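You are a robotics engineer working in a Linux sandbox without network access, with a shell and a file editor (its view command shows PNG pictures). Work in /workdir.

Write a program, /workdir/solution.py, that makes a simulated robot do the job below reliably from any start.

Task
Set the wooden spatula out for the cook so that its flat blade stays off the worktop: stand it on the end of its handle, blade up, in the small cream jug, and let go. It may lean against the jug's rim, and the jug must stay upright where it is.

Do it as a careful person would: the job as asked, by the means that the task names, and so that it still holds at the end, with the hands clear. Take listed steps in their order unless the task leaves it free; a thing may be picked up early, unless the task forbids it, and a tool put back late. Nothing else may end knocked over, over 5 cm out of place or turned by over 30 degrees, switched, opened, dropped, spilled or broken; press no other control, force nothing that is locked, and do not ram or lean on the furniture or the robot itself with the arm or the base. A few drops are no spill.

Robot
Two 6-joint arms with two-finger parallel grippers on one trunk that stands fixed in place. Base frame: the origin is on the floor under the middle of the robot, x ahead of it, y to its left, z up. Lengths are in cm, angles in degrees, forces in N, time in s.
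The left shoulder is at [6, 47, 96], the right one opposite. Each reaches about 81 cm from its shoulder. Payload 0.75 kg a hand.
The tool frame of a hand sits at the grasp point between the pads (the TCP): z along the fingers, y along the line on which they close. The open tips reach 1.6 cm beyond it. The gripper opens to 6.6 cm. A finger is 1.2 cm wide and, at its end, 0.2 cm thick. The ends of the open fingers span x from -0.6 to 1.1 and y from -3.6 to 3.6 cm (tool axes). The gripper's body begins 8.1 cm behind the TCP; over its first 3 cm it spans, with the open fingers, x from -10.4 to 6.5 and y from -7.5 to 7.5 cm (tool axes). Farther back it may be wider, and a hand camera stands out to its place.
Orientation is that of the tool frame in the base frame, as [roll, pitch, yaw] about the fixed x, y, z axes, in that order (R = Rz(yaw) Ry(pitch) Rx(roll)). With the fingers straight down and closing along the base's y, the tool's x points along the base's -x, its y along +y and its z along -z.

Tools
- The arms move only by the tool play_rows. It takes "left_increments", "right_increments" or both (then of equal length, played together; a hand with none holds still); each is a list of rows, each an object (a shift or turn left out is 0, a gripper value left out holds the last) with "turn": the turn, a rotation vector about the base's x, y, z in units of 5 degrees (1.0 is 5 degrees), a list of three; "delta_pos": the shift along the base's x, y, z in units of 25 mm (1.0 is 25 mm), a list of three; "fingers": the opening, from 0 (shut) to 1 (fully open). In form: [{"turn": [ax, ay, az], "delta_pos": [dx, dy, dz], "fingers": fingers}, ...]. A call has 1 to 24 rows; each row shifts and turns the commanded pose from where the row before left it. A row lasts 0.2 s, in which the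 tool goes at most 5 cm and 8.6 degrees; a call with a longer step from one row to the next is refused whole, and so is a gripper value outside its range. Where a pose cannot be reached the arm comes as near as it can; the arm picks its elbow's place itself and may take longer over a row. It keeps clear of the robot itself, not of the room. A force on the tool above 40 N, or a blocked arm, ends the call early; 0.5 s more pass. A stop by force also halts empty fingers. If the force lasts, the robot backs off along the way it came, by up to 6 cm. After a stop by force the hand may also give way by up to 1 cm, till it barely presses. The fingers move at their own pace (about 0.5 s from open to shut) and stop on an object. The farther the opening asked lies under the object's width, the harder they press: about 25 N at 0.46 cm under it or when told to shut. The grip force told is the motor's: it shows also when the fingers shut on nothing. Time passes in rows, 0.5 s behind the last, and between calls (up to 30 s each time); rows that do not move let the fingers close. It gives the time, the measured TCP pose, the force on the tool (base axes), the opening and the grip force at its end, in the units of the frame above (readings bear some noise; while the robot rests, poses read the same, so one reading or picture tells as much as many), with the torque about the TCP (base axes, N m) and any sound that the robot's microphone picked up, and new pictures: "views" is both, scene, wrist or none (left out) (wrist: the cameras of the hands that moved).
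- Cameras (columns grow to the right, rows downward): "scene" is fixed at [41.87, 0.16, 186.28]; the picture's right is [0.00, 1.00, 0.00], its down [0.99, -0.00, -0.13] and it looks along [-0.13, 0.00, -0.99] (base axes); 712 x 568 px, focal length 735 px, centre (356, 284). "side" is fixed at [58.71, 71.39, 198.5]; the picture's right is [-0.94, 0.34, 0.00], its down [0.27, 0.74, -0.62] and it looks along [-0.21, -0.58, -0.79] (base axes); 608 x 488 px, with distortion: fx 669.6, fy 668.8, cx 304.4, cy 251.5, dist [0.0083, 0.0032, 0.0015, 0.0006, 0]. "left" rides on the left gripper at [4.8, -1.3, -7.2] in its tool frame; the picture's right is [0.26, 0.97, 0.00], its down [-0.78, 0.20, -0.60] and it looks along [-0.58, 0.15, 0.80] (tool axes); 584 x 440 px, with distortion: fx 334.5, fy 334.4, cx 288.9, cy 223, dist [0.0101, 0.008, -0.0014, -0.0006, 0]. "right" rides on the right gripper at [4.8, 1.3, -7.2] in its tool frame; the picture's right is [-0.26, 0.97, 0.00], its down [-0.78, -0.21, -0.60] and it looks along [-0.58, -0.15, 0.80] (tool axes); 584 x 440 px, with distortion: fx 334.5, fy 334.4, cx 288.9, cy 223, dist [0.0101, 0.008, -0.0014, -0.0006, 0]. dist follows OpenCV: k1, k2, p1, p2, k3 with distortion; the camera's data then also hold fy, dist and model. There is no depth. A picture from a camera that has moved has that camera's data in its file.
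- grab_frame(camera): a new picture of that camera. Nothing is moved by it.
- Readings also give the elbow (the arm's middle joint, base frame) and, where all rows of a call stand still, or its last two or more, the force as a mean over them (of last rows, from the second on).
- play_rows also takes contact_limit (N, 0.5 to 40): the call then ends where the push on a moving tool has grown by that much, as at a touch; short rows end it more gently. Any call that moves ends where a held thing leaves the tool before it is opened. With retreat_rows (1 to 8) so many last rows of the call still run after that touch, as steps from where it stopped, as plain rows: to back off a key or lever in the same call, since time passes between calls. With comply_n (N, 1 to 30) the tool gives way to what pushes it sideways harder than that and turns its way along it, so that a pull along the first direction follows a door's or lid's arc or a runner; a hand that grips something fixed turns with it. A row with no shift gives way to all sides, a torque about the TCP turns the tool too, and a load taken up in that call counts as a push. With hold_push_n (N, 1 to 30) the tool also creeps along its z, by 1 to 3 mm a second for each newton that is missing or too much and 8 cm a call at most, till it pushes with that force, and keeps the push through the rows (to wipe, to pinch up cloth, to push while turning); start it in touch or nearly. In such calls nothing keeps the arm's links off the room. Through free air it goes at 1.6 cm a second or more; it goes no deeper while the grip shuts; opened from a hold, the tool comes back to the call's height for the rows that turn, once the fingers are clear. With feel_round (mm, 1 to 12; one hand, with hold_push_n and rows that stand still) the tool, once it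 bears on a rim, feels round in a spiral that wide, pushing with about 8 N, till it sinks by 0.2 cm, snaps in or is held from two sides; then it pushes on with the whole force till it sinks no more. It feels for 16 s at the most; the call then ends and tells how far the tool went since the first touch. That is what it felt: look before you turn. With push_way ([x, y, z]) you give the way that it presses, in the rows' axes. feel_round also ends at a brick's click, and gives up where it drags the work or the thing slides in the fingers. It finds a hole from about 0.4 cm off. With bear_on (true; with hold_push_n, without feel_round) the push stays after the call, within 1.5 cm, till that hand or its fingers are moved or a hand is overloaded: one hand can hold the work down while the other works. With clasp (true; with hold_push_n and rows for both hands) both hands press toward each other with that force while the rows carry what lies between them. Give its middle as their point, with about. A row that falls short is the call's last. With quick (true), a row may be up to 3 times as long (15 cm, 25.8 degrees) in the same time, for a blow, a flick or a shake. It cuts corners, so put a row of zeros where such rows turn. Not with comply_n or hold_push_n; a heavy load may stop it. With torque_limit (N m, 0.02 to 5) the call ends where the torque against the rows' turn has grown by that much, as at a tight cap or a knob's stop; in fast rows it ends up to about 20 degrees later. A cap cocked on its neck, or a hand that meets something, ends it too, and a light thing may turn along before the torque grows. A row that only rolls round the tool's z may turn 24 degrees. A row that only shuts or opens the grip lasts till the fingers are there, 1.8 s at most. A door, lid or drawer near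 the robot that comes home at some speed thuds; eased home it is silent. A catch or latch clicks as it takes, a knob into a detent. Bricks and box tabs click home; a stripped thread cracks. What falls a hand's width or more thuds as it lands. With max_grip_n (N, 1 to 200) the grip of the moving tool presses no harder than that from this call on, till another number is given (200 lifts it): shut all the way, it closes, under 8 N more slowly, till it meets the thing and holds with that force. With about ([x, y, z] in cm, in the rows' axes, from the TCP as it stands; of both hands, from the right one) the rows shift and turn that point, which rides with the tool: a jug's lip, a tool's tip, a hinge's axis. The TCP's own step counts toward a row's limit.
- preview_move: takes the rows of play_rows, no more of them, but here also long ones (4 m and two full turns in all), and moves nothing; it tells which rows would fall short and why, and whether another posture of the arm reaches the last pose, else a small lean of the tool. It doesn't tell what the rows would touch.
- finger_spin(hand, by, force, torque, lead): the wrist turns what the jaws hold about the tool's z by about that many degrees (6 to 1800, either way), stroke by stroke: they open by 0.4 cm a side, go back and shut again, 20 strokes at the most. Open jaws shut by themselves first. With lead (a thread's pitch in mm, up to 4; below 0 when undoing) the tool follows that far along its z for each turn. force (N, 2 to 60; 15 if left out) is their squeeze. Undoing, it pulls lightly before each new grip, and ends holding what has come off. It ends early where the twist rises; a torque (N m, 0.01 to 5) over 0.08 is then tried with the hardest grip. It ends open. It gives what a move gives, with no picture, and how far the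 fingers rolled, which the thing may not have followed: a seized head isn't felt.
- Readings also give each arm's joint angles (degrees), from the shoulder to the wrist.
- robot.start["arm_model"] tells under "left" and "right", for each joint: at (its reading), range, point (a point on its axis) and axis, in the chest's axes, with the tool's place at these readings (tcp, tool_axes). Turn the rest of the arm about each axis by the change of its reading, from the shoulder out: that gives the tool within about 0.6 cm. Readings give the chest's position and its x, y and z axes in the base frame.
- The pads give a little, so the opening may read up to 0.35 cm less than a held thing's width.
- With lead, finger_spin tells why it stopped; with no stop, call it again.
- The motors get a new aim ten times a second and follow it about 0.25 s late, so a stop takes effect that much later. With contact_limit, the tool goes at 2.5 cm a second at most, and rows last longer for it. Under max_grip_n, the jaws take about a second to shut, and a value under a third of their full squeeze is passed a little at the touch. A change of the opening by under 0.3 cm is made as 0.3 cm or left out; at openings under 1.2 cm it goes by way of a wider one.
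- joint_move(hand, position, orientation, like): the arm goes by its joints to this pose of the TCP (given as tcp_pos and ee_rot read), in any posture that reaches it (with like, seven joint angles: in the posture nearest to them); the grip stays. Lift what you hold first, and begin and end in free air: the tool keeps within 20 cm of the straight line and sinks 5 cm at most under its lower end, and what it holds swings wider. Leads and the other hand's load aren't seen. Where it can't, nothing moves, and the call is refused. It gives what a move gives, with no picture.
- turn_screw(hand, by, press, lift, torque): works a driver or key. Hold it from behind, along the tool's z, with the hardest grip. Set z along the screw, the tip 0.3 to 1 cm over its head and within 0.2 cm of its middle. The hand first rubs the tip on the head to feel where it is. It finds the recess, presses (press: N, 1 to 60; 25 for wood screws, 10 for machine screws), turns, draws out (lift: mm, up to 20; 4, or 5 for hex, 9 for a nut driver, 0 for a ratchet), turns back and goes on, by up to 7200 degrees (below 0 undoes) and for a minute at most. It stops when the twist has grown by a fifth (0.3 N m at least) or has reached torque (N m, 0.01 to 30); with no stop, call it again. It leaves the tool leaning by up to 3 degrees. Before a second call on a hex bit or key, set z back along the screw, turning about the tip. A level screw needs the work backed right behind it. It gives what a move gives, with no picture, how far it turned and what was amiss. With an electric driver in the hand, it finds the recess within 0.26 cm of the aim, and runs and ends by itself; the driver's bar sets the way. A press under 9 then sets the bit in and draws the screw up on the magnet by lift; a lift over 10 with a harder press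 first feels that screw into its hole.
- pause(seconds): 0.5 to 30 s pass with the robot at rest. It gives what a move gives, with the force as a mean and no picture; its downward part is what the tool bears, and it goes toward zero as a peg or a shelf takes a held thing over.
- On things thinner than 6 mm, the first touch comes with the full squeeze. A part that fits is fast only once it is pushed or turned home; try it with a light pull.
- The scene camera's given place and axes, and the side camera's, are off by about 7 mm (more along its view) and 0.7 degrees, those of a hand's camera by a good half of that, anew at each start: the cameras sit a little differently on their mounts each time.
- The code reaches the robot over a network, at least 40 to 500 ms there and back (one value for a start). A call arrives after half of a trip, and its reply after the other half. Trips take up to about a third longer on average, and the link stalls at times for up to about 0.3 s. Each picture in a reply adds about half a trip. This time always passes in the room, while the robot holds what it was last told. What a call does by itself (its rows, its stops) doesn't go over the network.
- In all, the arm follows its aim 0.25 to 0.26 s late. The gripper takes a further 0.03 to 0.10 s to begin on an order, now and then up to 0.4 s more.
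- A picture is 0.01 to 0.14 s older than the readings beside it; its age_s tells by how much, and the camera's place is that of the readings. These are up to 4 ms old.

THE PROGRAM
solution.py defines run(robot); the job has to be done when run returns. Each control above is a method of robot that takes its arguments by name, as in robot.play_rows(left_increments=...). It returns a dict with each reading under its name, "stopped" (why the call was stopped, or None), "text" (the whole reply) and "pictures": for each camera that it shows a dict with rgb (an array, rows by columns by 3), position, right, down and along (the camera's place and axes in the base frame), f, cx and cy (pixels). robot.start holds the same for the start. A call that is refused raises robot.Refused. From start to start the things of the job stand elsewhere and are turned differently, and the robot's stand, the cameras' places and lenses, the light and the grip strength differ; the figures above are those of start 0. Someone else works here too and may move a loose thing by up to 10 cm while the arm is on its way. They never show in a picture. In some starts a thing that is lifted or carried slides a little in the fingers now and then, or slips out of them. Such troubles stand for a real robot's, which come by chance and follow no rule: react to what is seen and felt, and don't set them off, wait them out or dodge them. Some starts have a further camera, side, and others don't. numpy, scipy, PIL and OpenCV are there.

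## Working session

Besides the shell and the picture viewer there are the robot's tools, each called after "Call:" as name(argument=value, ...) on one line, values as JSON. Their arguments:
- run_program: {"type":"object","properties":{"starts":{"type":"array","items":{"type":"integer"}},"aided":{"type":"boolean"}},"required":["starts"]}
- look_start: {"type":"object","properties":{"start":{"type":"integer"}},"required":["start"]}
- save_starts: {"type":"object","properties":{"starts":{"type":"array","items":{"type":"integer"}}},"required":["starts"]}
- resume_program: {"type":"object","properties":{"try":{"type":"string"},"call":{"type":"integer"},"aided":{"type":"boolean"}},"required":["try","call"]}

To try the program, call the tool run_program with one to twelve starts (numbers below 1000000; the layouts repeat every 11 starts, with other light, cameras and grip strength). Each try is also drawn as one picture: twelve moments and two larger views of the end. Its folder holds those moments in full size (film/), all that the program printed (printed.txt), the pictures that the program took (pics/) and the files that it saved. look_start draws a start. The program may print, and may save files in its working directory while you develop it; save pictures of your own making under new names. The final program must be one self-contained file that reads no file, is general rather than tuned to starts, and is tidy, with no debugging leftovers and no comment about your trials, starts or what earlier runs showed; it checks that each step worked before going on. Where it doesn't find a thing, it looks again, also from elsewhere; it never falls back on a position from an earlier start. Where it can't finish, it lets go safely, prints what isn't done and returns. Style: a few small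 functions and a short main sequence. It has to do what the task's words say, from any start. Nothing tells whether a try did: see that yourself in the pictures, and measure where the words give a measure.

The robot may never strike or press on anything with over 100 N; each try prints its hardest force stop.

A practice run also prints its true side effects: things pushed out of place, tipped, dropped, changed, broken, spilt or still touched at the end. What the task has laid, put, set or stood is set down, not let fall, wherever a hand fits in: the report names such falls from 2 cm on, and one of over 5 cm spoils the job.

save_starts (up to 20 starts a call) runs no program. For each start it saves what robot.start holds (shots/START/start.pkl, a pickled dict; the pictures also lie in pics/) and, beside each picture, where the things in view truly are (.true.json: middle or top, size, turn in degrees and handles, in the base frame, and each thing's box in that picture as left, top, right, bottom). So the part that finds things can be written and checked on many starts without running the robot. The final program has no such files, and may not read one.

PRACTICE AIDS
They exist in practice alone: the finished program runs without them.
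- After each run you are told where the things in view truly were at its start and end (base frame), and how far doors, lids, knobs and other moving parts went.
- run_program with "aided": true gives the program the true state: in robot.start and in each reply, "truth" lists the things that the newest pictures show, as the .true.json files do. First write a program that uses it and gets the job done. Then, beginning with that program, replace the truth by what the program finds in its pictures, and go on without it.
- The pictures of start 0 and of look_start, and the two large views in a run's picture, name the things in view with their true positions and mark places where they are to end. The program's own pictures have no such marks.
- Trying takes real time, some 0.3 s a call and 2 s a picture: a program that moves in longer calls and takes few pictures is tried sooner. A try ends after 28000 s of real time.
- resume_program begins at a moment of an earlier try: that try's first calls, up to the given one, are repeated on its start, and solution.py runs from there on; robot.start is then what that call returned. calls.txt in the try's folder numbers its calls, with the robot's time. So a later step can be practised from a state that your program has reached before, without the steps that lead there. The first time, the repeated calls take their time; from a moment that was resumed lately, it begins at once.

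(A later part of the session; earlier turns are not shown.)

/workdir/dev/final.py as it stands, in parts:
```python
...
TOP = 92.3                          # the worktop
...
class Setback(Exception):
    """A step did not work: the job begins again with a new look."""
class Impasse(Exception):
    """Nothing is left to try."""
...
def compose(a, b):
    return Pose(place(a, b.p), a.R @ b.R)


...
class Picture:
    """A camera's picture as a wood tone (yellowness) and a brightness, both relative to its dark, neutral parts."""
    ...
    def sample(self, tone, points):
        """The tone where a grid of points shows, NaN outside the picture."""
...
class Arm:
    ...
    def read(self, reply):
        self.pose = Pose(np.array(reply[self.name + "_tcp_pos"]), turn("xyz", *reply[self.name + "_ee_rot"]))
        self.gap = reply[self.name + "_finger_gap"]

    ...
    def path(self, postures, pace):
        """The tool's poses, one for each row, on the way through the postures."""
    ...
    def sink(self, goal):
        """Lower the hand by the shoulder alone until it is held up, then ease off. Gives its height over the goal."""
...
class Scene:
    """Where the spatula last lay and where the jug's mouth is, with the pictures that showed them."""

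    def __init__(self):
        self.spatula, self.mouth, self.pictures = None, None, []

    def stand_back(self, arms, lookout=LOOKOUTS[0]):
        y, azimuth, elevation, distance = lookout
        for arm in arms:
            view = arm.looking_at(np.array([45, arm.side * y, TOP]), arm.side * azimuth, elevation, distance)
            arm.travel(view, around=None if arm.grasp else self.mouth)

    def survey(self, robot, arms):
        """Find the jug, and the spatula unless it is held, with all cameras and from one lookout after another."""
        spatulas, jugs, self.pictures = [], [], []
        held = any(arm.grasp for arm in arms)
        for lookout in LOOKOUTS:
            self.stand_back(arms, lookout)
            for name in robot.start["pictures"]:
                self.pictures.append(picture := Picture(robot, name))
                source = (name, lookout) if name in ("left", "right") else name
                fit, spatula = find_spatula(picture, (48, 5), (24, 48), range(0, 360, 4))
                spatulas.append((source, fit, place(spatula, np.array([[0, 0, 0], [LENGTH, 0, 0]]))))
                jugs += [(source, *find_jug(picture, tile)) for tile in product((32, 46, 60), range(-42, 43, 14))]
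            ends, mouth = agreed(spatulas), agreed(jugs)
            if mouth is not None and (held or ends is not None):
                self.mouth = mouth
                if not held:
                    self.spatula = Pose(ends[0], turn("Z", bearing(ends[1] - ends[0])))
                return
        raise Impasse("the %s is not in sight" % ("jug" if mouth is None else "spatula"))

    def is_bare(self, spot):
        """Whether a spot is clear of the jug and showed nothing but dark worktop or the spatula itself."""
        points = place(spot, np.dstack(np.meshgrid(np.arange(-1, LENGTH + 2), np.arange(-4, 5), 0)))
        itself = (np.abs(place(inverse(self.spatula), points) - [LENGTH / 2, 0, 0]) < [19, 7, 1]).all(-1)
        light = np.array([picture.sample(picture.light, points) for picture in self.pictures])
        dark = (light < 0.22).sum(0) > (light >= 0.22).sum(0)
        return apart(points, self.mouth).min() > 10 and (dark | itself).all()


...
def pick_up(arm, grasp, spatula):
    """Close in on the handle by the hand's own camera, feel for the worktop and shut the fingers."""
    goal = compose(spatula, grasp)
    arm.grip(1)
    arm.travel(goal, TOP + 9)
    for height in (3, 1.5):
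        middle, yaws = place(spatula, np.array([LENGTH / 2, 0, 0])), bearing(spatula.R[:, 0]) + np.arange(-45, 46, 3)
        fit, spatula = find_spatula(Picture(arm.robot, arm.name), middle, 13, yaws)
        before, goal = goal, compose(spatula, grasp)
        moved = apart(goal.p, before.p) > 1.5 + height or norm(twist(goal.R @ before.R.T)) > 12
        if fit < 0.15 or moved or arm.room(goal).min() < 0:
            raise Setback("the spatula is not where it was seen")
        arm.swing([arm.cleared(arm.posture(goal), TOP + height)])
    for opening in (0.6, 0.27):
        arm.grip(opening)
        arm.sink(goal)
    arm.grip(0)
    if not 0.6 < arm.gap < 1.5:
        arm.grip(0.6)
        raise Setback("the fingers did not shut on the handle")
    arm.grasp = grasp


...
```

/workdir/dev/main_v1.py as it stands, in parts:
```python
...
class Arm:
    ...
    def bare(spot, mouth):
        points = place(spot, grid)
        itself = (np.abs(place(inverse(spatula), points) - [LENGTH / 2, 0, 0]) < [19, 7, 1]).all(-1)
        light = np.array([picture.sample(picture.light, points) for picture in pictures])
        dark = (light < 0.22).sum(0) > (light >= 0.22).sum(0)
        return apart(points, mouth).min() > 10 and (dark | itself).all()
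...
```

Call:
run_program(starts=[22,23,24,26,27,29], aided=true)

```text
start 22: the program ran to its end; ended at 218 s after 118 calls; force stops 0; side effects: none; picture: runs/015_start22/film.png
truly, at the start (base frame, cm): wooden spatula middle [44.4, 17.8, 92.9], turned -143.0 degrees; milk jug top [36.9, -12.2, 93.1], turned -57.0 degrees; milk jug middle [37.9, -13.7, 97.3], turned -57.0 degrees; clear clip box middle [69.0, -6.2, 96.9], turned -90.0 degrees
truly, at the end (base frame, cm): wooden spatula middle [39.0, -15.9, 106.6], turned -64.0 degrees; milk jug top [36.9, -12.2, 93.1], turned -57.0 degrees; milk jug middle [37.9, -13.7, 97.3], turned -57.0 degrees; clear clip box middle [69.0, -6.2, 96.9], turned -90.0 degrees; grey-blue bowl middle [70.0, -29.2, 96.5], turned -90.0 degrees
truly, parts that move: cutlery drawer slides from 0 (shut) to 420 (open) mm: 0 at the start, 0 to 0 on the way, 0 at the end; front lid clip turns from 0 (shut) to 90 (open) degrees: 0 at the start, 0 to 0 on the way, 0 at the end
4, 12.0, 3.1] q=[ 55  29  60  47  35 -56]  
      t=191.0 l p=[37.01, -12.37, 111.78] gap=0.95 F=[-9.3, 14.1, 5.9] q=[ 55  30  60  47  35 -56]  
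      t=192.0 l p=[37.1, -12.39, 111.8] gap=0.95 F=[-9.2, 13.3, 0.1] q=[ 55  30  59  46  35 -55]  
   sink -> -0.09
      t=193.4 r p=[31.46, -37.21, 115.2] gap=6.6 F=[-2.3, 0.4, -0.5] q=[ -4 -15  96  37 106 -79]  
      t=199.1 r p=[13.28, -10.9, 122.24] gap=6.6 F=[0.3, -2.4, 2.4] q=[ 88   0  61 -19 106  79]  
   stands_in_jug -> True
   TRUTH wooden spatula [39.0, -15.9, 106.6] -64.0 64
      t=205.3 l p=[37.06, -12.56, 110.92] gap=6.54 F=[-5.6, 5.7, 0.8] q=[ 55  30  59  46  35 -56]  
      t=210.0 l p=[34.56, 6.73, 113.03] gap=6.54 F=[11.7, -12.3, 3.0] q=[ 40  -2 102  64  43 -80]  
      t=211.7 r p=[13.23, -10.82, 122.13] gap=6.6 F=[-0.2, -3.7, -1.4] q=[ 88   0  61 -19 106  79]  
      t=217.3 r p=[31.41, -37.17, 115.45] gap=6.6 F=[1.3, -0.5, 6.1] q=[ -4 -15  96  37 106 -79]  
   stands_in_jug -> True
Done: the spatula stands in the jug.
............................................................................................................................................................................................................................................................................................................................................................................................................................................................................................................................................................................................................................................................................................................................................................................................................................................................................................................................................................................................................................................................................................................................................................................................................................................................................................................................................................................................................................................................................................................................................................

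start 23: the program ran to its end; ended at 221 s after 117 calls; force stops 0; side effects: none; picture: runs/015_start23/film.png
truly, at the start (base frame, cm): wooden spatula middle [47.5, 19.1, 92.9], turned 99.0 degrees; milk jug top [50.8, -6.3, 93.1], turned 137.0 degrees; milk jug middle [49.5, -5.1, 97.3], turned 137.0 degrees; clear clip box middle [69.0, 7.1, 96.9], turned -90.0 degrees
truly, at the end (base frame, cm): wooden spatula middle [49.1, -2.4, 106.7], turned 113.0 degrees; milk jug top [50.8, -6.3, 93.1], turned 137.0 degrees; milk jug middle [49.5, -5.1, 97.3], turned 137.0 degrees; clear clip box middle [69.0, 7.1, 96.9], turned -90.0 degrees; grey-blue bowl middle [70.0, -15.9, 96.5], turned -90.0 degrees; small baking tray middle [73.5, 38.1, 93.5], turned -88.0 degrees; front lid clip middle [82.5, 5.1, 92.9], turned to 0.0 degrees (shut 0.0, open 90.0)
truly, parts that move: front lid clip turns from 0 (shut) to 90 (open) degrees: 0 at the start, 0 to 0 on the way, 0 at the end; cutlery drawer slides from 0 (shut) to 420 (open) mm: 0 at the start, 0 to 0 on the way, 0 at the end; left lid clip turns from 0 (shut) to 90 (open) degrees: 0 at the start, 0 to 0 on the way, 0 at the end; right lid clip turns from 0 (shut) to 90 (open) degrees: 0 at the start, 0 to 0 on the way, 0 at the end
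.06, 109.07] gap=0.97 F=[-8.6, 8.5, 5.6] q=[43 30 72 87 25 85]  
      t=194.8 l p=[49.39, -5.08, 109.07] gap=0.97 F=[-12.5, 12.1, 8.0] q=[43 30 72 88 25 85]  
      t=195.8 l p=[49.4, -5.09, 109.08] gap=0.97 F=[-1.7, 3.5, 5.4] q=[43 30 71 88 25 85]  
   sink -> -0.18
      t=197.3 r p=[45.27, -31.54, 115.19] gap=6.6 F=[-4.6, 0.2, -2.9] q=[  5  13  63  38 105 -68]  
      t=202.6 r p=[24.8, -5.23, 119.05] gap=6.6 F=[-0.5, -4.3, 0.8] q=[ 75  11  55 -22  94  67]  
   stands_in_jug -> True
   TRUTH wooden spatula [49.1, -2.4, 106.7] 113.0 110
      t=208.6 l p=[49.38, -5.19, 108.24] gap=6.58 F=[-1.8, 1.3, 2.5] q=[43 30 72 87 25 86]  
      t=213.2 l p=[42.75, 13.19, 110.04] gap=6.58 F=[14.5, -9.3, 0.0] q=[ 28   0 112  96  40  70]  
      t=214.7 r p=[24.8, -5.1, 118.88] gap=6.6 F=[-1.0, -5.8, -0.9] q=[ 75  11  55 -22  94  67]  
      t=220.2 r p=[45.22, -31.41, 115.31] gap=6.6 F=[-8.2, 0.8, -3.0] q=[  5  13  63  38 105 -68]  
   stands_in_jug -> True
Done: the spatula stands in the jug.
.........................................................................................................................................................................................................................................................................................................................................................................................................................................................................................................................................................................................................................................................................................................................................................................................................................................................................................................................................................................................................................................................................................................................................................................................................................................................................................................................................................................................................................................................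...................................................................................................

start 24: the program ran to its end; ended at 329 s after 163 calls; force stops 0; side effects: none; picture: runs/015_start24/film.png
truly, at the start (base frame, cm): wooden spatula middle [45.8, 24.6, 92.9], turned 51.0 degrees; milk jug top [39.0, -3.7, 93.1], turned 66.0 degrees; milk jug middle [39.7, -2.0, 97.3], turned 66.0 degrees; kitchen scale tare button middle [63.9, -49.3, 94.2], slid to -0.0 (shut 0.0, open 0.2)
truly, at the end (base frame, cm): wooden spatula middle [40.1, -7.9, 106.6], turned -79.0 degrees; milk jug top [39.0, -3.7, 93.1], turned 66.0 degrees; milk jug middle [39.7, -2.0, 97.3], turned 66.0 degrees; clear clip box middle [69.0, 3.2, 96.9], turned -90.0 degrees; kitchen scale tare button middle [63.9, -49.3, 94.2], slid to -0.0 (shut 0.0, open 0.2); small baking tray middle [73.5, 34.2, 93.5], turned -88.0 degrees; grey-blue bowl middle [70.0, -19.8, 96.5], turned -90.0 degrees
truly, parts that move: kitchen scale tare button slides from 0 (shut) to 2 (open) mm: -0 at the start, -0 to -0 on the way, -0 at the end; cutlery drawer slides from 0 (shut) to 420 (open) mm: 0 at the start, 0 to 0 on the way, 0 at the end; front lid clip turns from 0 (shut) to 90 (open) degrees: 0 at the start, 0 to 0 on the way, 0 at the end; left lid clip turns from 0 (shut) to 90 (open) degrees: 0 at the start, 0 to 0 on the way, 0 at the end
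6   87  116   50 -124]  
      t=302.1 l p=[39.44, -5.48, 109.39] gap=0.74 F=[-8.4, 7.9, 10.0] q=[  45   26   87  117   50 -124]  
      t=303.1 l p=[39.47, -5.5, 109.39] gap=0.74 F=[7.2, -4.6, 5.8] q=[  45   26   87  117   50 -124]  
   sink -> -0.16
      t=304.8 r p=[34.87, -30.08, 118.33] gap=6.6 F=[-2.2, -0.4, -0.5] q=[ 13  -5  77  30 105 -60]  
      t=310.1 r p=[13.84, -5.32, 118.51] gap=6.6 F=[0.3, -5.0, -0.5] q=[ 92   8  60 -28 100  81]  
   stands_in_jug -> True
   TRUTH wooden spatula [40.1, -7.9, 106.6] -79.0 64
      t=316.0 l p=[39.35, -5.6, 108.62] gap=6.6 F=[0.0, -1.9, 4.5] q=[  45   27   87  116   50 -124]  
      t=320.9 l p=[38.86, 14.17, 110.69] gap=6.6 F=[14.3, -7.4, -2.7] q=[  22    6  115  104   71 -121]  
      t=322.6 r p=[13.84, -5.12, 118.34] gap=6.6 F=[0.5, -6.1, -3.0] q=[ 92   9  59 -28 100  81]  
      t=327.9 r p=[34.6, -30.18, 118.53] gap=6.6 F=[-3.8, -0.3, 0.0] q=[ 13  -6  77  30 106 -60]  
   stands_in_jug -> True
Done: the spatula stands in the jug.
.........................................................................................................................................................................................................................................................................................................................................................................................................................................................................................................................................................................................................................................................................................................................................................................................................................................................................................................................................................................................................................................................................................................................................................................................................................................................................................................................................................................................................................................................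...................................................................................................

start 26: the program ran to its end; ended at 224 s after 127 calls; force stops 0; side effects: none; picture: runs/015_start26/film.png
truly, at the start (base frame, cm): wooden spatula middle [38.6, 20.9, 92.9], turned -99.0 degrees; milk jug top [48.6, -15.1, 93.1], turned 123.0 degrees; milk jug middle [47.6, -13.6, 97.3], turned 123.0 degrees; clear clip box middle [64.0, 2.3, 96.9], turned -90.0 degrees; grey-blue bowl middle [65.0, -20.7, 96.5], turned -90.0 degrees
truly, at the end (base frame, cm): wooden spatula middle [48.0, -10.9, 106.6], turned 94.0 degrees; milk jug top [48.6, -15.1, 93.1], turned 123.0 degrees; clear clip box middle [64.0, 2.3, 96.9], turned -90.0 degrees; milk jug middle [47.6, -13.6, 97.3], turned 123.0 degrees; grey-blue bowl middle [65.0, -20.7, 96.5], turned -90.0 degrees; front lid clip middle [77.5, 0.3, 92.9], turned to 0.0 degrees (shut 0.0, open 90.0); small baking tray middle [68.5, 33.3, 93.5], turned -88.0 degrees
truly, parts that move: kitchen scale tare button slides from 0 (shut) to 2 (open) mm: -0 at the start, -0 to -0 on the way, -0 at the end; front lid clip turns from 0 (shut) to 90 (open) degrees: 0 at the start, 0 to 0 on the way, 0 at the end; left lid clip turns from 0 (shut) to 90 (open) degrees: 0 at the start, 0 to 0 on the way, 0 at the end; right lid clip turns from 0 (shut) to 90 (open) degrees: 0 at the start, 0 to 0 on the way, 0 at the end
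.8, 4.3] q=[ 44  39  57 102  34 -98]  
      t=198.7 l p=[49.06, -9.62, 112.73] gap=0.94 F=[-14.6, 16.5, 5.7] q=[ 44  40  56 102  34 -98]  
      t=199.6 l p=[49.09, -9.64, 112.74] gap=0.94 F=[4.4, -3.3, 6.4] q=[ 44  40  56 102  34 -98]  
   sink -> 0.37
      t=200.9 r p=[23.0, -10.26, 118.48] gap=6.59 F=[0.0, -3.4, 0.0] q=[ 78   2  68 -26  96  79]  
      t=206.2 r p=[38.65, -39.7, 115.31] gap=6.59 F=[-0.7, 1.2, 4.1] q=[ -8  -5  86  37 102 -74]  
   stands_in_jug -> True
   TRUTH wooden spatula [48.0, -10.9, 106.6] 94.0 116
      t=212.3 l p=[49.12, -9.64, 112.3] gap=6.55 F=[0.7, 0.1, 4.5] q=[ 44  40  57 102  34 -98]  
      t=216.9 l p=[44.99, 9.44, 113.63] gap=6.55 F=[15.8, -11.0, -1.0] q=[  28   10  102  108   52 -110]  
      t=218.2 r p=[38.69, -39.74, 115.09] gap=6.59 F=[-2.0, 0.2, -0.3] q=[ -8  -5  86  37 102 -74]  
      t=223.7 r p=[23.06, -10.27, 118.98] gap=6.59 F=[0.7, -0.9, 3.8] q=[ 78   2  67 -26  96  78]  
   stands_in_jug -> True
Done: the spatula stands in the jug.
.........................................................................................................................................................................................................................................................................................................................................................................................................................................................................................................................................................................................................................................................................................................................................................................................................................................................................................................................................................................................................................................................................................................................................................................................................................................................................................................................................................................................................................................................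...................................................................................................

start 27: the program ran to its end; ended at 224 s after 119 calls; force stops 0; side effects: none; picture: runs/015_start27/film.png
truly, at the start (base frame, cm): wooden spatula middle [47.2, 27.3, 92.9], turned -101.0 degrees; milk jug top [51.1, -12.2, 93.1], turned 167.0 degrees; milk jug middle [49.3, -11.8, 97.3], turned 167.0 degrees; hob four zone key middle [48.9, 92.0, 92.9], slid to -0.0 (shut 0.0, open 0.2); oven function knob middle [38.9, 83.7, 74.9], turned to 135.0 degrees (shut 0.0, open 315.0); hob one zone key middle [48.9, 104.0, 92.9], slid to -0.0 (shut 0.0, open 0.2)
truly, at the end (base frame, cm): wooden spatula middle [49.4, -8.4, 106.6], turned 111.0 degrees; milk jug top [51.1, -12.2, 93.1], turned 167.0 degrees; milk jug middle [49.3, -11.8, 97.3], turned 167.0 degrees; clear clip box middle [74.0, 2.0, 96.9], turned -90.0 degrees; kitchen scale tare button middle [68.9, -50.5, 94.2], slid to -0.0 (shut 0.0, open 0.2); grey-blue bowl middle [75.0, -21.0, 96.5], turned -90.0 degrees; kitchen scale middle [77.5, -45.0, 93.2], turned -90.0 degrees
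truly, parts that move: hob four zone key slides from 0 (shut) to 2 (open) mm: -0 at the start, -0 to -0 on the way, -0 at the end; oven function knob turns from 0 (shut) to 315 (open) degrees: 135 at the start, 135 to 135 on the way, 135 at the end; hob one zone key slides from 0 (shut) to 2 (open) mm: -0 at the start, -0 to -0 on the way, -0 at the end; cutlery drawer slides from 0 (shut) to 420 (open) mm: 0 at the start, 0 to 0 on the way, 0 at the end; front lid clip turns from 0 (shut) to 90 (open) degrees: 0 at the start, 0 to 0 on the way, 0 at the end; kitchen scale tare button slides from 0 (shut) to 2 (open) mm: -0 at the start, -0 to -0 on the way, -0 at the end
 112   32 -109]  
      t=198.5 l p=[51.46, -7.73, 111.88] gap=0.98 F=[-12.2, 11.9, 8.2] q=[  42   39   60  112   32 -108]  
      t=199.5 l p=[51.48, -7.73, 111.89] gap=0.98 F=[-5.5, 4.1, 5.4] q=[  42   39   60  112   32 -108]  
   sink -> -0.11
      t=200.8 r p=[42.35, -36.41, 115.34] gap=6.6 F=[-3.1, 0.9, -0.2] q=[ -2   2  77  37 100 -68]  
      t=206.1 r p=[26.46, -7.02, 119.03] gap=6.6 F=[-2.2, -10.7, -7.6] q=[ 74  12  54 -25  98  73]  
   stands_in_jug -> True
   TRUTH wooden spatula [49.4, -8.4, 106.6] 111.0 116
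      t=212.1 l p=[51.57, -7.81, 111.2] gap=6.56 F=[-2.8, 1.8, 3.0] q=[  42   40   60  111   32 -108]  
      t=216.6 l p=[46.27, 10.93, 112.74] gap=6.56 F=[15.5, -8.8, -1.8] q=[  27    9  105  114   51 -118]  
      t=218.0 r p=[26.45, -6.87, 118.96] gap=6.6 F=[-1.1, -5.6, -3.7] q=[ 74  12  54 -25  98  73]  
      t=223.3 r p=[42.14, -36.41, 115.91] gap=6.6 F=[2.0, -0.1, 4.1] q=[ -2   2  77  38 100 -68]  
   stands_in_jug -> True
Done: the spatula stands in the jug.
............................................................................................................................................................................................................................................................................................................................................................................................................................................................................................................................................................................................................................................................................................................................................................................................................................................................................................................................................................................................................................................................................................................................................................................................................................................................................................................................................................................................................................................................................................................................................................

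start 29: the program ran to its end; ended at 203 s after 119 calls; force stops 0; side effects: none; picture: runs/015_start29/film.png
truly, at the start (base frame, cm): wooden spatula middle [49.7, 18.5, 92.9], turned 89.0 degrees; milk jug top [48.7, -3.8, 93.1], turned -106.0 degrees; milk jug middle [48.2, -5.6, 97.3], turned -106.0 degrees
truly, at the end (base frame, cm): wooden spatula middle [48.8, -8.0, 106.6], turned -86.0 degrees; milk jug top [48.7, -3.8, 93.1], turned -106.0 degrees; milk jug middle [48.2, -5.5, 97.3], turned -106.0 degrees; grey-blue bowl middle [71.7, -20.0, 96.5], turned -90.0 degrees; clear clip box middle [70.7, 3.0, 96.9], turned -90.0 degrees
truly, parts that move: kitchen scale tare button slides from 0 (shut) to 2 (open) mm: -0 at the start, -0 to -0 on the way, -0 at the end; front lid clip turns from 0 (shut) to 90 (open) degrees: 0 at the start, 0 to 0 on the way, 0 at the end; cutlery drawer slides from 0 (shut) to 420 (open) mm: 0 at the start, 0 to 0 on the way, 0 at the end; left lid clip turns from 0 (shut) to 90 (open) degrees: 0 at the start, 0 to 0 on the way, 0 at the end
gap=0.93 F=[-9.8, 9.1, 0.2] q=[ 45  27  63  46  33 -51]  
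   sink -> 0.53
      t=178.6 r p=[44.33, -29.2, 115.21] gap=6.6 F=[-4.6, -0.5, 0.2] q=[  8  12  65  38 102 -66]  
      t=184.2 r p=[22.3, -3.3, 116.07] gap=6.6 F=[0.2, 0.1, 5.9] q=[ 83   9  66 -32  86  76]  
      t=185.1 r p=[22.3, -3.09, 115.63] gap=6.6 F=[0.5, 1.4, 6.5] q=[ 83  10  67 -33  86  77]  
   stands_in_jug -> True
   TRUTH wooden spatula [48.8, -8.0, 106.6] -86.0 64
      t=190.8 l p=[47.24, -4.79, 111.8] gap=6.6 F=[-2.7, 1.9, 1.6] q=[ 45  27  63  46  33 -51]  
      t=195.4 l p=[40.66, 13.61, 113.84] gap=6.6 F=[13.9, -10.6, 4.1] q=[ 30  -5 104  63  42 -74]  
      t=196.6 r p=[22.25, -2.98, 115.39] gap=6.6 F=[0.1, -6.0, -2.5] q=[ 83  10  67 -33  86  77]  
      t=202.2 r p=[44.03, -29.17, 115.85] gap=6.6 F=[-6.2, -0.2, 0.0] q=[  8  11  65  38 102 -66]  
      t=203.2 r p=[44.19, -29.12, 115.58] gap=6.6 F=[-1.3, 0.2, 2.7] q=[  8  11  65  38 102 -66]  
   stands_in_jug -> True
Done: the spatula stands in the jug.
...................................................................................................................................................................................................................................................................................................................................................................................................................................................................................................................................................................................................................................................................................................................................................................................................................................................................................................................................................................................................................................................................................................................................................................................................................................................................................................................................................................................................................................................................................................................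.........................................
```

```bash
cd /workdir && for r in 22 23 24 26 27 29; do echo == $r; grep -v '^      t=.*\]  $\|^\.\.\.\|TRUTH wood' runs/015_start$r/printed.txt | cut -c1-170; done; grep 'gap=0\.[0-9]\|TRUTH' runs/015_start24/printed.txt | tail -42 | cut -c1-140
```

```text
== 22
   TRUTH milk jug [37.9, -13.7, 97.3] -57.0 0
   pick_up left Pose([16.    0.    1.05], yaw 180, z [ 0.  0. -1.]) Pose([55.13 26.31 92.85], yaw -145, z [ 0. -0.  1.])
   sink -> -0.08
   sink -> -0.08
   lay_down left Pose([31.35  7.13 92.85], yaw 34, z [0. 0. 1.])
   sink -> -0.17
   pick_up left Pose([18.18  0.    1.03], yaw 180, z [-0.17  0.   -0.98]) Pose([30.08  6.26 92.85], yaw 38, z [0. 0. 1.])
   sink -> -0.31
   sink -> -0.30
   sight -> 0.11
   off_course -> 2.02
   sight -> 0.16
   off_course -> 0.36
   sink -> -0.09
   stands_in_jug -> True
   stands_in_jug -> True
Done: the spatula stands in the jug.
== 23
   TRUTH milk jug [49.5, -5.1, 97.3] 137.0 0
   pick_up left Pose([16.    0.    1.05], yaw 180, z [ 0.  0. -1.]) Pose([49.31  4.52 92.85], yaw 100, z [0. 0. 1.])
   sink -> 0.02
   sink -> -0.04
   lay_down left Pose([63.16 20.14 92.85], yaw 144, z [0. 0. 1.])
   sink -> -0.02
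   pick_up left Pose([18.18  0.    1.03], yaw 0, z [-0.17  0.   -0.98]) Pose([62.64 21.05 92.85], yaw 147, z [0. 0. 1.])
   sink -> 0.27
   sink -> 0.21
   sight -> 0.07
   off_course -> 1.21
   sight -> 0.03
   off_course -> 0.52
   sink -> -0.18
   stands_in_jug -> True
   stands_in_jug -> True
Done: the spatula stands in the jug.
== 24
   TRUTH milk jug [39.7, -2.0, 97.3] 66.0 0
   pick_up left Pose([16.    0.    1.05], yaw 180, z [ 0.  0. -1.]) Pose([36.49 11.6  92.85], yaw 50, z [0. 0. 1.])
Setback: the spatula is not where it was seen
   pick_up left Pose([16.    0.    1.05], yaw 180, z [ 0.  0. -1.]) Pose([39.14 18.79 92.85], yaw 53, z [0. 0. 1.])
   sink -> -0.02
   sink -> -0.05
   lay_down left Pose([41.08 38.7  92.85], yaw -49, z [ 0. -0.  1.])
      t=98.6 l p=[48.14, 34.04, 105.19] gap=0.0 F=[8.1, -2.6, 6.9] q=[18  6 85 -1 74 69] stopped in row 6 (left hand): the held thing left the tool; the commanded pose is
Setback: the spatula slipped out of the fingers
   pick_up left Pose([16.    0.    1.05], yaw 180, z [ 0.  0. -1.]) Pose([39.6  18.6  92.85], yaw 54, z [0. 0. 1.])
   sink -> -0.05
   sink -> -0.06
   lay_down left Pose([66.66 18.14 92.85], yaw 178, z [0. 0. 1.])
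   sink -> 1.13
   pick_up left Pose([18.    0.    1.05], yaw 180, z [ 0.  0. -1.]) Pose([67.35 19.38 92.85], yaw -177, z [ 0. -0.  1.])
   sink -> -0.03
   sink -> -0.04
   sight -> 0.03
   off_course -> 2.53
   sight -> 0.05
   off_course -> 0.56
   sink -> -0.16
   stands_in_jug -> True
   stands_in_jug -> True
Done: the spatula stands in the jug.
== 26
   TRUTH milk jug [47.6, -13.6, 97.3] 123.0 0
   pick_up left Pose([16.    0.    1.05], yaw 180, z [ 0.  0. -1.]) Pose([40.52 32.78 92.85], yaw -98, z [ 0. -0.  1.])
   sink -> 0.21
   sink -> 0.16
   lay_down left Pose([61.02 16.01 92.85], yaw 171, z [0. 0. 1.])
   sink -> 0.15
   pick_up left Pose([18.18  0.    1.03], yaw 180, z [-0.17  0.   -0.98]) Pose([62.07 12.8  92.85], yaw 167, z [0. 0. 1.])
   sink -> 0.24
   sink -> 0.14
   sight -> 1.37
   off_course -> 0.44
   sight -> 1.34
   off_course -> 0.45
   sight -> 0.14
   off_course -> 0.80
   sink -> 0.37
   stands_in_jug -> True
   stands_in_jug -> True
Done: the spatula stands in the jug.
== 27
   TRUTH milk jug [49.3, -11.8, 97.3] 167.0 0
   pick_up left Pose([16.    0.    1.05], yaw 180, z [ 0.  0. -1.]) Pose([49.74 41.87 92.85], yaw -99, z [ 0. -0.  1.])
   sink -> 0.23
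   sink -> 0.15
   lay_down left Pose([62.15 16.49 92.85], yaw 137, z [0. 0. 1.])
   sink -> 0.18
   pick_up left Pose([18.18  0.    1.03], yaw 180, z [-0.17  0.   -0.98]) Pose([62.33 15.12 92.85], yaw 133, z [0. 0. 1.])
   sink -> 0.33
   sink -> 0.25
   sight -> 0.10
   off_course -> 1.14
   sight -> 0.32
   off_course -> 0.24
   sink -> -0.11
   stands_in_jug -> True
   stands_in_jug -> True
Done: the spatula stands in the jug.
== 29
   TRUTH milk jug [48.2, -5.6, 97.3] -106.0 0
   pick_up left Pose([16.    0.    1.05], yaw 180, z [ 0.  0. -1.]) Pose([49.78  4.69 92.85], yaw 89, z [0. 0. 1.])
   sink -> 0.01
   sink -> -0.02
   lay_down left Pose([41.62 42.6  92.85], yaw -47, z [ 0. -0.  1.])
   sink -> -0.03
   pick_up left Pose([18.18  0.    1.03], yaw 180, z [-0.17  0.   -0.98]) Pose([42.12 45.06 92.85], yaw -52, z [ 0. -0.  1.])
   sink -> 0.03
   sink -> -0.03
   sight -> 0.01
   off_course -> 2.38
   sight -> 0.17
   off_course -> 0.36
   sink -> 0.53
   stands_in_jug -> True
   stands_in_jug -> True
Done: the spatula stands in the jug.
   TRUTH wooden spatula [38.3, -2.4, 118.5] 143.0 93
      t=280.7 l p=[36.95, -3.13, 120.0] gap=0.76 F=[-3.9, 4.4, 2.1] q=[  45   16   87  116   50 -124]  
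   TRUTH wooden spatula [38.4, -2.6, 117.8] 148.0 93
      t=281.8 l p=[37.1, -3.29, 119.38] gap=0.76 F=[-5.3, 3.2, 2.5] q=[  45   17   87  116   50 -124]  
   TRUTH wooden spatula [38.5, -2.7, 117.5] 146.0 92
      t=282.9 l p=[37.22, -3.4, 119.0] gap=0.76 F=[-2.8, 4.4, 1.8] q=[  45   17   87  116   50 -124]  
   TRUTH wooden spatula [38.7, -2.9, 116.6] 153.0 92
      t=283.9 l p=[37.44, -3.64, 118.15] gap=0.76 F=[-7.1, 8.5, -0.1] q=[  45   18   87  116   50 -124]  
   TRUTH wooden spatula [39.0, -3.1, 115.9] 152.0 91
      t=284.9 l p=[37.69, -3.85, 117.41] gap=0.76 F=[-3.9, 5.3, 2.7] q=[  45   19   87  116   50 -124]  
   TRUTH wooden spatula [39.1, -3.2, 115.5] 161.0 91
      t=286.0 l p=[37.76, -3.96, 117.04] gap=0.76 F=[-4.7, 5.0, 1.6] q=[  45   19   87  116   50 -124]  
   TRUTH wooden spatula [39.2, -3.3, 115.0] 170.0 90
      t=287.0 l p=[37.89, -4.11, 116.52] gap=0.76 F=[-0.7, 2.5, 2.6] q=[  45   19   87  116   50 -124]  
   TRUTH wooden spatula [39.4, -3.5, 114.4] -179.0 90
      t=288.1 l p=[38.07, -4.29, 115.89] gap=0.76 F=[-2.6, 2.1, 3.5] q=[  45   20   87  116   50 -125]  
   TRUTH wooden spatula [39.4, -3.6, 113.7] -112.0 89
      t=289.1 l p=[38.08, -4.44, 115.22] gap=0.76 F=[-5.7, 4.4, 2.2] q=[  45   21   87  116   50 -124]  
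   TRUTH wooden spatula [39.5, -3.7, 113.0] -82.0 89
      t=290.2 l p=[38.23, -4.53, 114.52] gap=0.76 F=[-8.1, 6.6, -0.3] q=[  45   21   87  115   50 -124]  
   TRUTH wooden spatula [39.6, -3.8, 112.3] -71.0 88
      t=291.3 l p=[38.41, -4.69, 113.82] gap=0.76 F=[-9.7, 7.7, 0.7] q=[  45   22   87  115   50 -124]  
   TRUTH wooden spatula [39.8, -3.9, 111.8] -61.0 88
      t=292.4 l p=[38.52, -4.81, 113.3] gap=0.76 F=[-8.9, 8.8, -0.4] q=[  45   22   87  115   50 -124]  
   TRUTH wooden spatula [39.9, -4.0, 111.2] -58.0 87
      t=293.4 l p=[38.66, -4.9, 112.73] gap=0.76 F=[-6.7, 6.7, 2.3] q=[  45   23   87  115   50 -124]  
   TRUTH wooden spatula [40.0, -4.1, 110.6] -59.0 87
      t=294.5 l p=[38.79, -5.02, 112.12] gap=0.76 F=[-4.2, 4.5, 2.6] q=[  45   24   87  115   50 -124]  
   TRUTH wooden spatula [40.1, -4.2, 110.2] -54.0 87
      t=295.7 l p=[38.87, -5.09, 111.69] gap=0.76 F=[0.4, -0.9, 4.7] q=[  45   24   87  116   50 -124]  
   TRUTH wooden spatula [40.2, -4.2, 109.6] -53.0 86
      t=296.8 l p=[38.97, -5.16, 111.11] gap=0.76 F=[0.6, -0.7, 5.4] q=[  45   25   87  116   50 -124]  
   TRUTH wooden spatula [40.3, -4.3, 108.8] -50.0 86
      t=297.9 l p=[39.11, -5.31, 110.32] gap=0.76 F=[-0.4, 0.7, 4.7] q=[  45   25   87  116   50 -124]  
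   TRUTH wooden spatula [40.4, -4.4, 108.2] -51.0 85
      t=298.9 l p=[39.21, -5.4, 109.69] gap=0.74 F=[-3.5, 3.2, 2.4] q=[  45   26   87  116   50 -124]  
   TRUTH wooden spatula [40.4, -4.5, 107.9] -52.0 85
      t=299.9 l p=[39.22, -5.43, 109.43] gap=0.74 F=[-5.6, 6.3, 4.8] q=[  45   26   87  116   50 -124]  
      t=301.0 l p=[39.32, -5.43, 109.4] gap=0.74 F=[-1.5, 2.0, 9.2] q=[  45   26   87  116   50 -124]  
      t=302.1 l p=[39.44, -5.48, 109.39] gap=0.74 F=[-8.4, 7.9, 10.0] q=[  45   26   87  117   50 -124]  
      t=303.1 l p=[39.47, -5.5, 109.39] gap=0.74 F=[7.2, -4.6, 5.8] q=[  45   26   87  117   50 -124]  
   TRUTH wooden spatula [40.1, -7.9, 106.6] -79.0 64
```

```bash
cd /workdir && cp dev/final.py solution.py && cat > dev/tbare.py <<'EOF'
import sys,pickle; sys.path[:0]=['/workdir']
from solution import *
class Rb:
    def __init__(s,r): s.r=r
    def grab_frame(s,camera): return s.r
ims=[]
for run in ('015_start24','015_start26','011_start112','011_start114','011_start116','011_start120'):
    L=pickle.load(open(f'runs/{run}/log.pkl','rb'))
    pics=[]
    for name,r in L[1:]:
        if isinstance(name,list) and 'survey' in name: pics.append(Picture(Rb(r),list(r['pictures'])[0]))
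        elif pics: break
    y,x=np.meshgrid(np.arange(45,-45,-.25),np.arange(80,25,-.25))
    pts=np.dstack([x,y,0*x+TOP+.55])
    light=np.array([p.sample(p.light,pts) for p in pics])
    dark=(light<.22).sum(0)>(light>=.22).sum(0)
    sc=[p for p in pics if abs(p.eye[2]-186)<5][0]
    rgb=np.nan_to_num(np.dstack([sc.sample(sc.camera['rgb'][...,i].astype(np.float32),pts) for i in range(3)]))
    rgb[~dark]=rgb[~dark]*.5+[127,0,0]
    ims.append(rgb.astype(np.uint8)[...,::-1])
cv2.imwrite('v/bare.png',np.vstack([np.hstack(ims[:3]),np.hstack(ims[3:])]))
EOF
python3 dev/tbare.py
```

```text
Traceback (most recent call last):
  File "/workdir/dev/tbare.py", line 17, in <module>
    sc=[p for p in pics if abs(p.eye[2]-186)<5][0]
       ~~~~~~~~~~~~~~~~~~~~~~~~~~~~~~~~~~~~~~~~^^^
IndexError: list index out of range
```

View /workdir/v/bare.png

```text
The path /workdir/v/bare.png does not exist. Please provide a valid path.
```

```bash
cd /workdir && sed -i 's/sc=\[p for p in pics if abs(p.eye\[2\]-186)<5\]\[0\]/sc=min(pics,key=lambda p:p.camera["along"][2]); print(run,len(pics),sc.eye)/' dev/tbare.py && python3 dev/tbare.py
```

```text
015_start24 3 [ 15.74   2.4  196.5 ]
015_start26 3 [ 15.87  34.18 221.59]
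011_start112 4 [ 57.67  -7.72 181.49]
011_start114 4 [ 25.7   -3.03 189.38]
011_start116 4 [ 53.66 -29.98 207.5 ]
011_start120 4 [ 33.4   14.51 202.45]
```

View /workdir/v/bare.png

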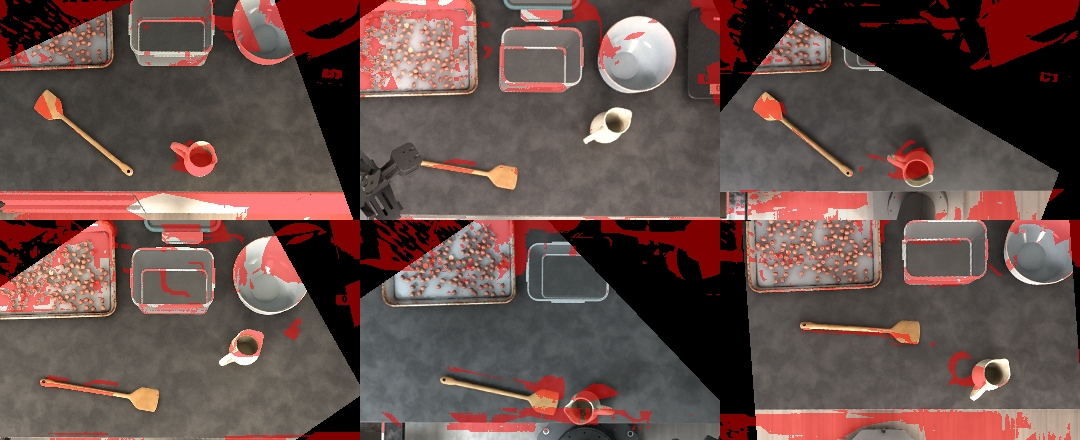

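```bash
cd /workdir && sed -i 's/    dark=.*/    light=light[[p.eye[2]>150 for p in pics]]; dark=np.fmax.reduce(light)<.14/' dev/tbare.py && python3 dev/tbare.py
```

```text
015_start24 3 [ 15.74   2.4  196.5 ]
015_start26 3 [ 15.87  34.18 221.59]
011_start112 4 [ 57.67  -7.72 181.49]
011_start114 4 [ 25.7   -3.03 189.38]
011_start116 4 [ 53.66 -29.98 207.5 ]
011_start120 4 [ 33.4   14.51 202.45]
```

View /workdir/v/bare.png

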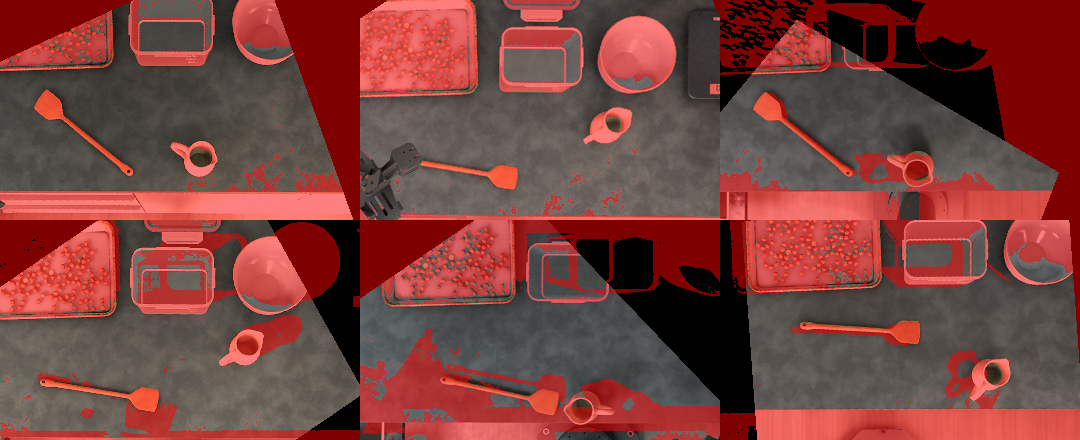

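```bash
cd /workdir && sed -i 's/<\.14/<.2/' dev/tbare.py && sed -i "s/for run in (.*):/for run in ('015_start24','015_start26','011_start112','011_start114','011_start116','011_start120','011_start110','011_start111','011_start115','011_start117','011_start118','011_start119'):/; s/np.vstack(\[np.hstack(ims\[:3\]),np.hstack(ims\[3:\])\])/np.vstack([np.hstack(ims[i:i+3]) for i in range(0,12,3)])/" dev/tbare.py && python3 dev/tbare.py
```

```text
015_start24 3 [ 15.74   2.4  196.5 ]
015_start26 3 [ 15.87  34.18 221.59]
011_start112 4 [ 57.67  -7.72 181.49]
011_start114 4 [ 25.7   -3.03 189.38]
011_start116 4 [ 53.66 -29.98 207.5 ]
011_start120 4 [ 33.4   14.51 202.45]
011_start110 4 [ 40.83  14.48 186.31]
011_start111 4 [ 29.57   0.75 183.54]
011_start115 4 [ 50.77  10.85 188.64]
011_start117 4 [ 32.95   3.06 181.23]
011_start118 4 [ 23.38 -24.67 197.09]
011_start119 4 [ 17.55  -1.01 183.58]
```

View /workdir/v/bare.png

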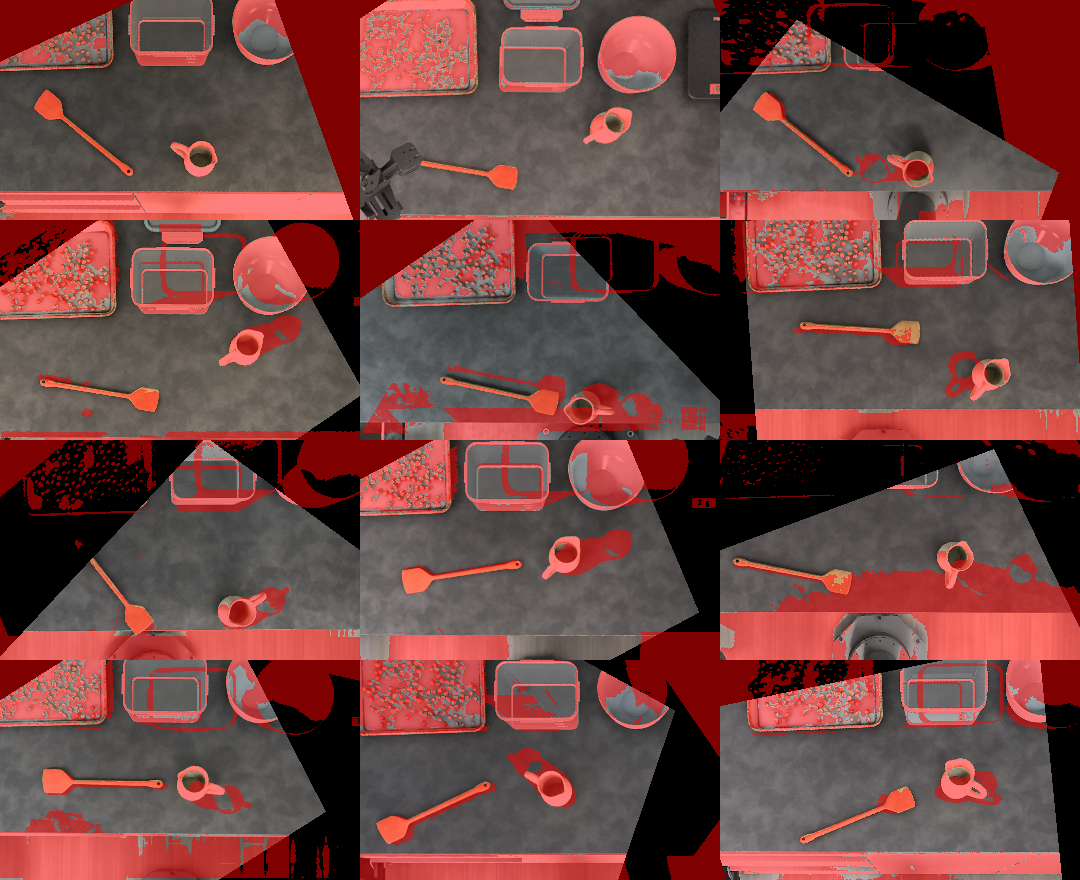

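```bash
cd /workdir && python3 - <<'EOF'
s=open('dev/final.py').read()
s=s.replace('''    """Where the spatula last lay and where the jug's mouth is, with the pictures that showed them."""

    def __init__(self):
        self.spatula, self.mouth, self.pictures = None, None, []
''','''    """Where the spatula last lay, where the jug's mouth is, and the newest pictures from overhead."""

    def __init__(self):
        self.spatula, self.mouth, self.overhead = None, None, {}
''')
s=s.replace("        spatulas, jugs, self.pictures = [], [], []\n","        spatulas, jugs = [], []\n")
s=s.replace('''                self.pictures.append(picture := Picture(robot, name))
                source = (name, lookout) if name in ("left", "right") else name
''','''                picture, source = Picture(robot, name), (name, lookout)
                if name not in ("left", "right"):
                    self.overhead[name], source = picture, name
''')
s=s.replace('''        light = np.array([picture.sample(picture.light, points) for picture in self.pictures])
        dark = (light < 0.22).sum(0) > (light >= 0.22).sum(0)
''','''        dark = np.fmax.reduce([picture.sample(picture.light, points) for picture in self.overhead.values()]) < 0.2
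''')
s=s.replace("if not 0.6 < arm.gap < 1.5:","if not 0.5 < arm.gap < 1.5:")
open('dev/final.py','w').write(s)
EOF
cat > dev/inject_fail.py <<'EOF'


_lu = line_up
COUNT = []
def line_up(arm, scene):
    goal, views = _lu(arm, scene)
    COUNT.append(1)
    if len(COUNT) == 1:
        raise Setback('INJECTED setback while holding')
    arm.sink(compose(goal, arm.grasp))
    raise Impasse('INJECTED impasse with the spatula in the jug')
EOF
awk 'length>120' dev/final.py; cat dev/final.py dev/trace.py dev/inject_fail.py > solution.py; python3 -c "import solution"
```

```text
(no output)
```

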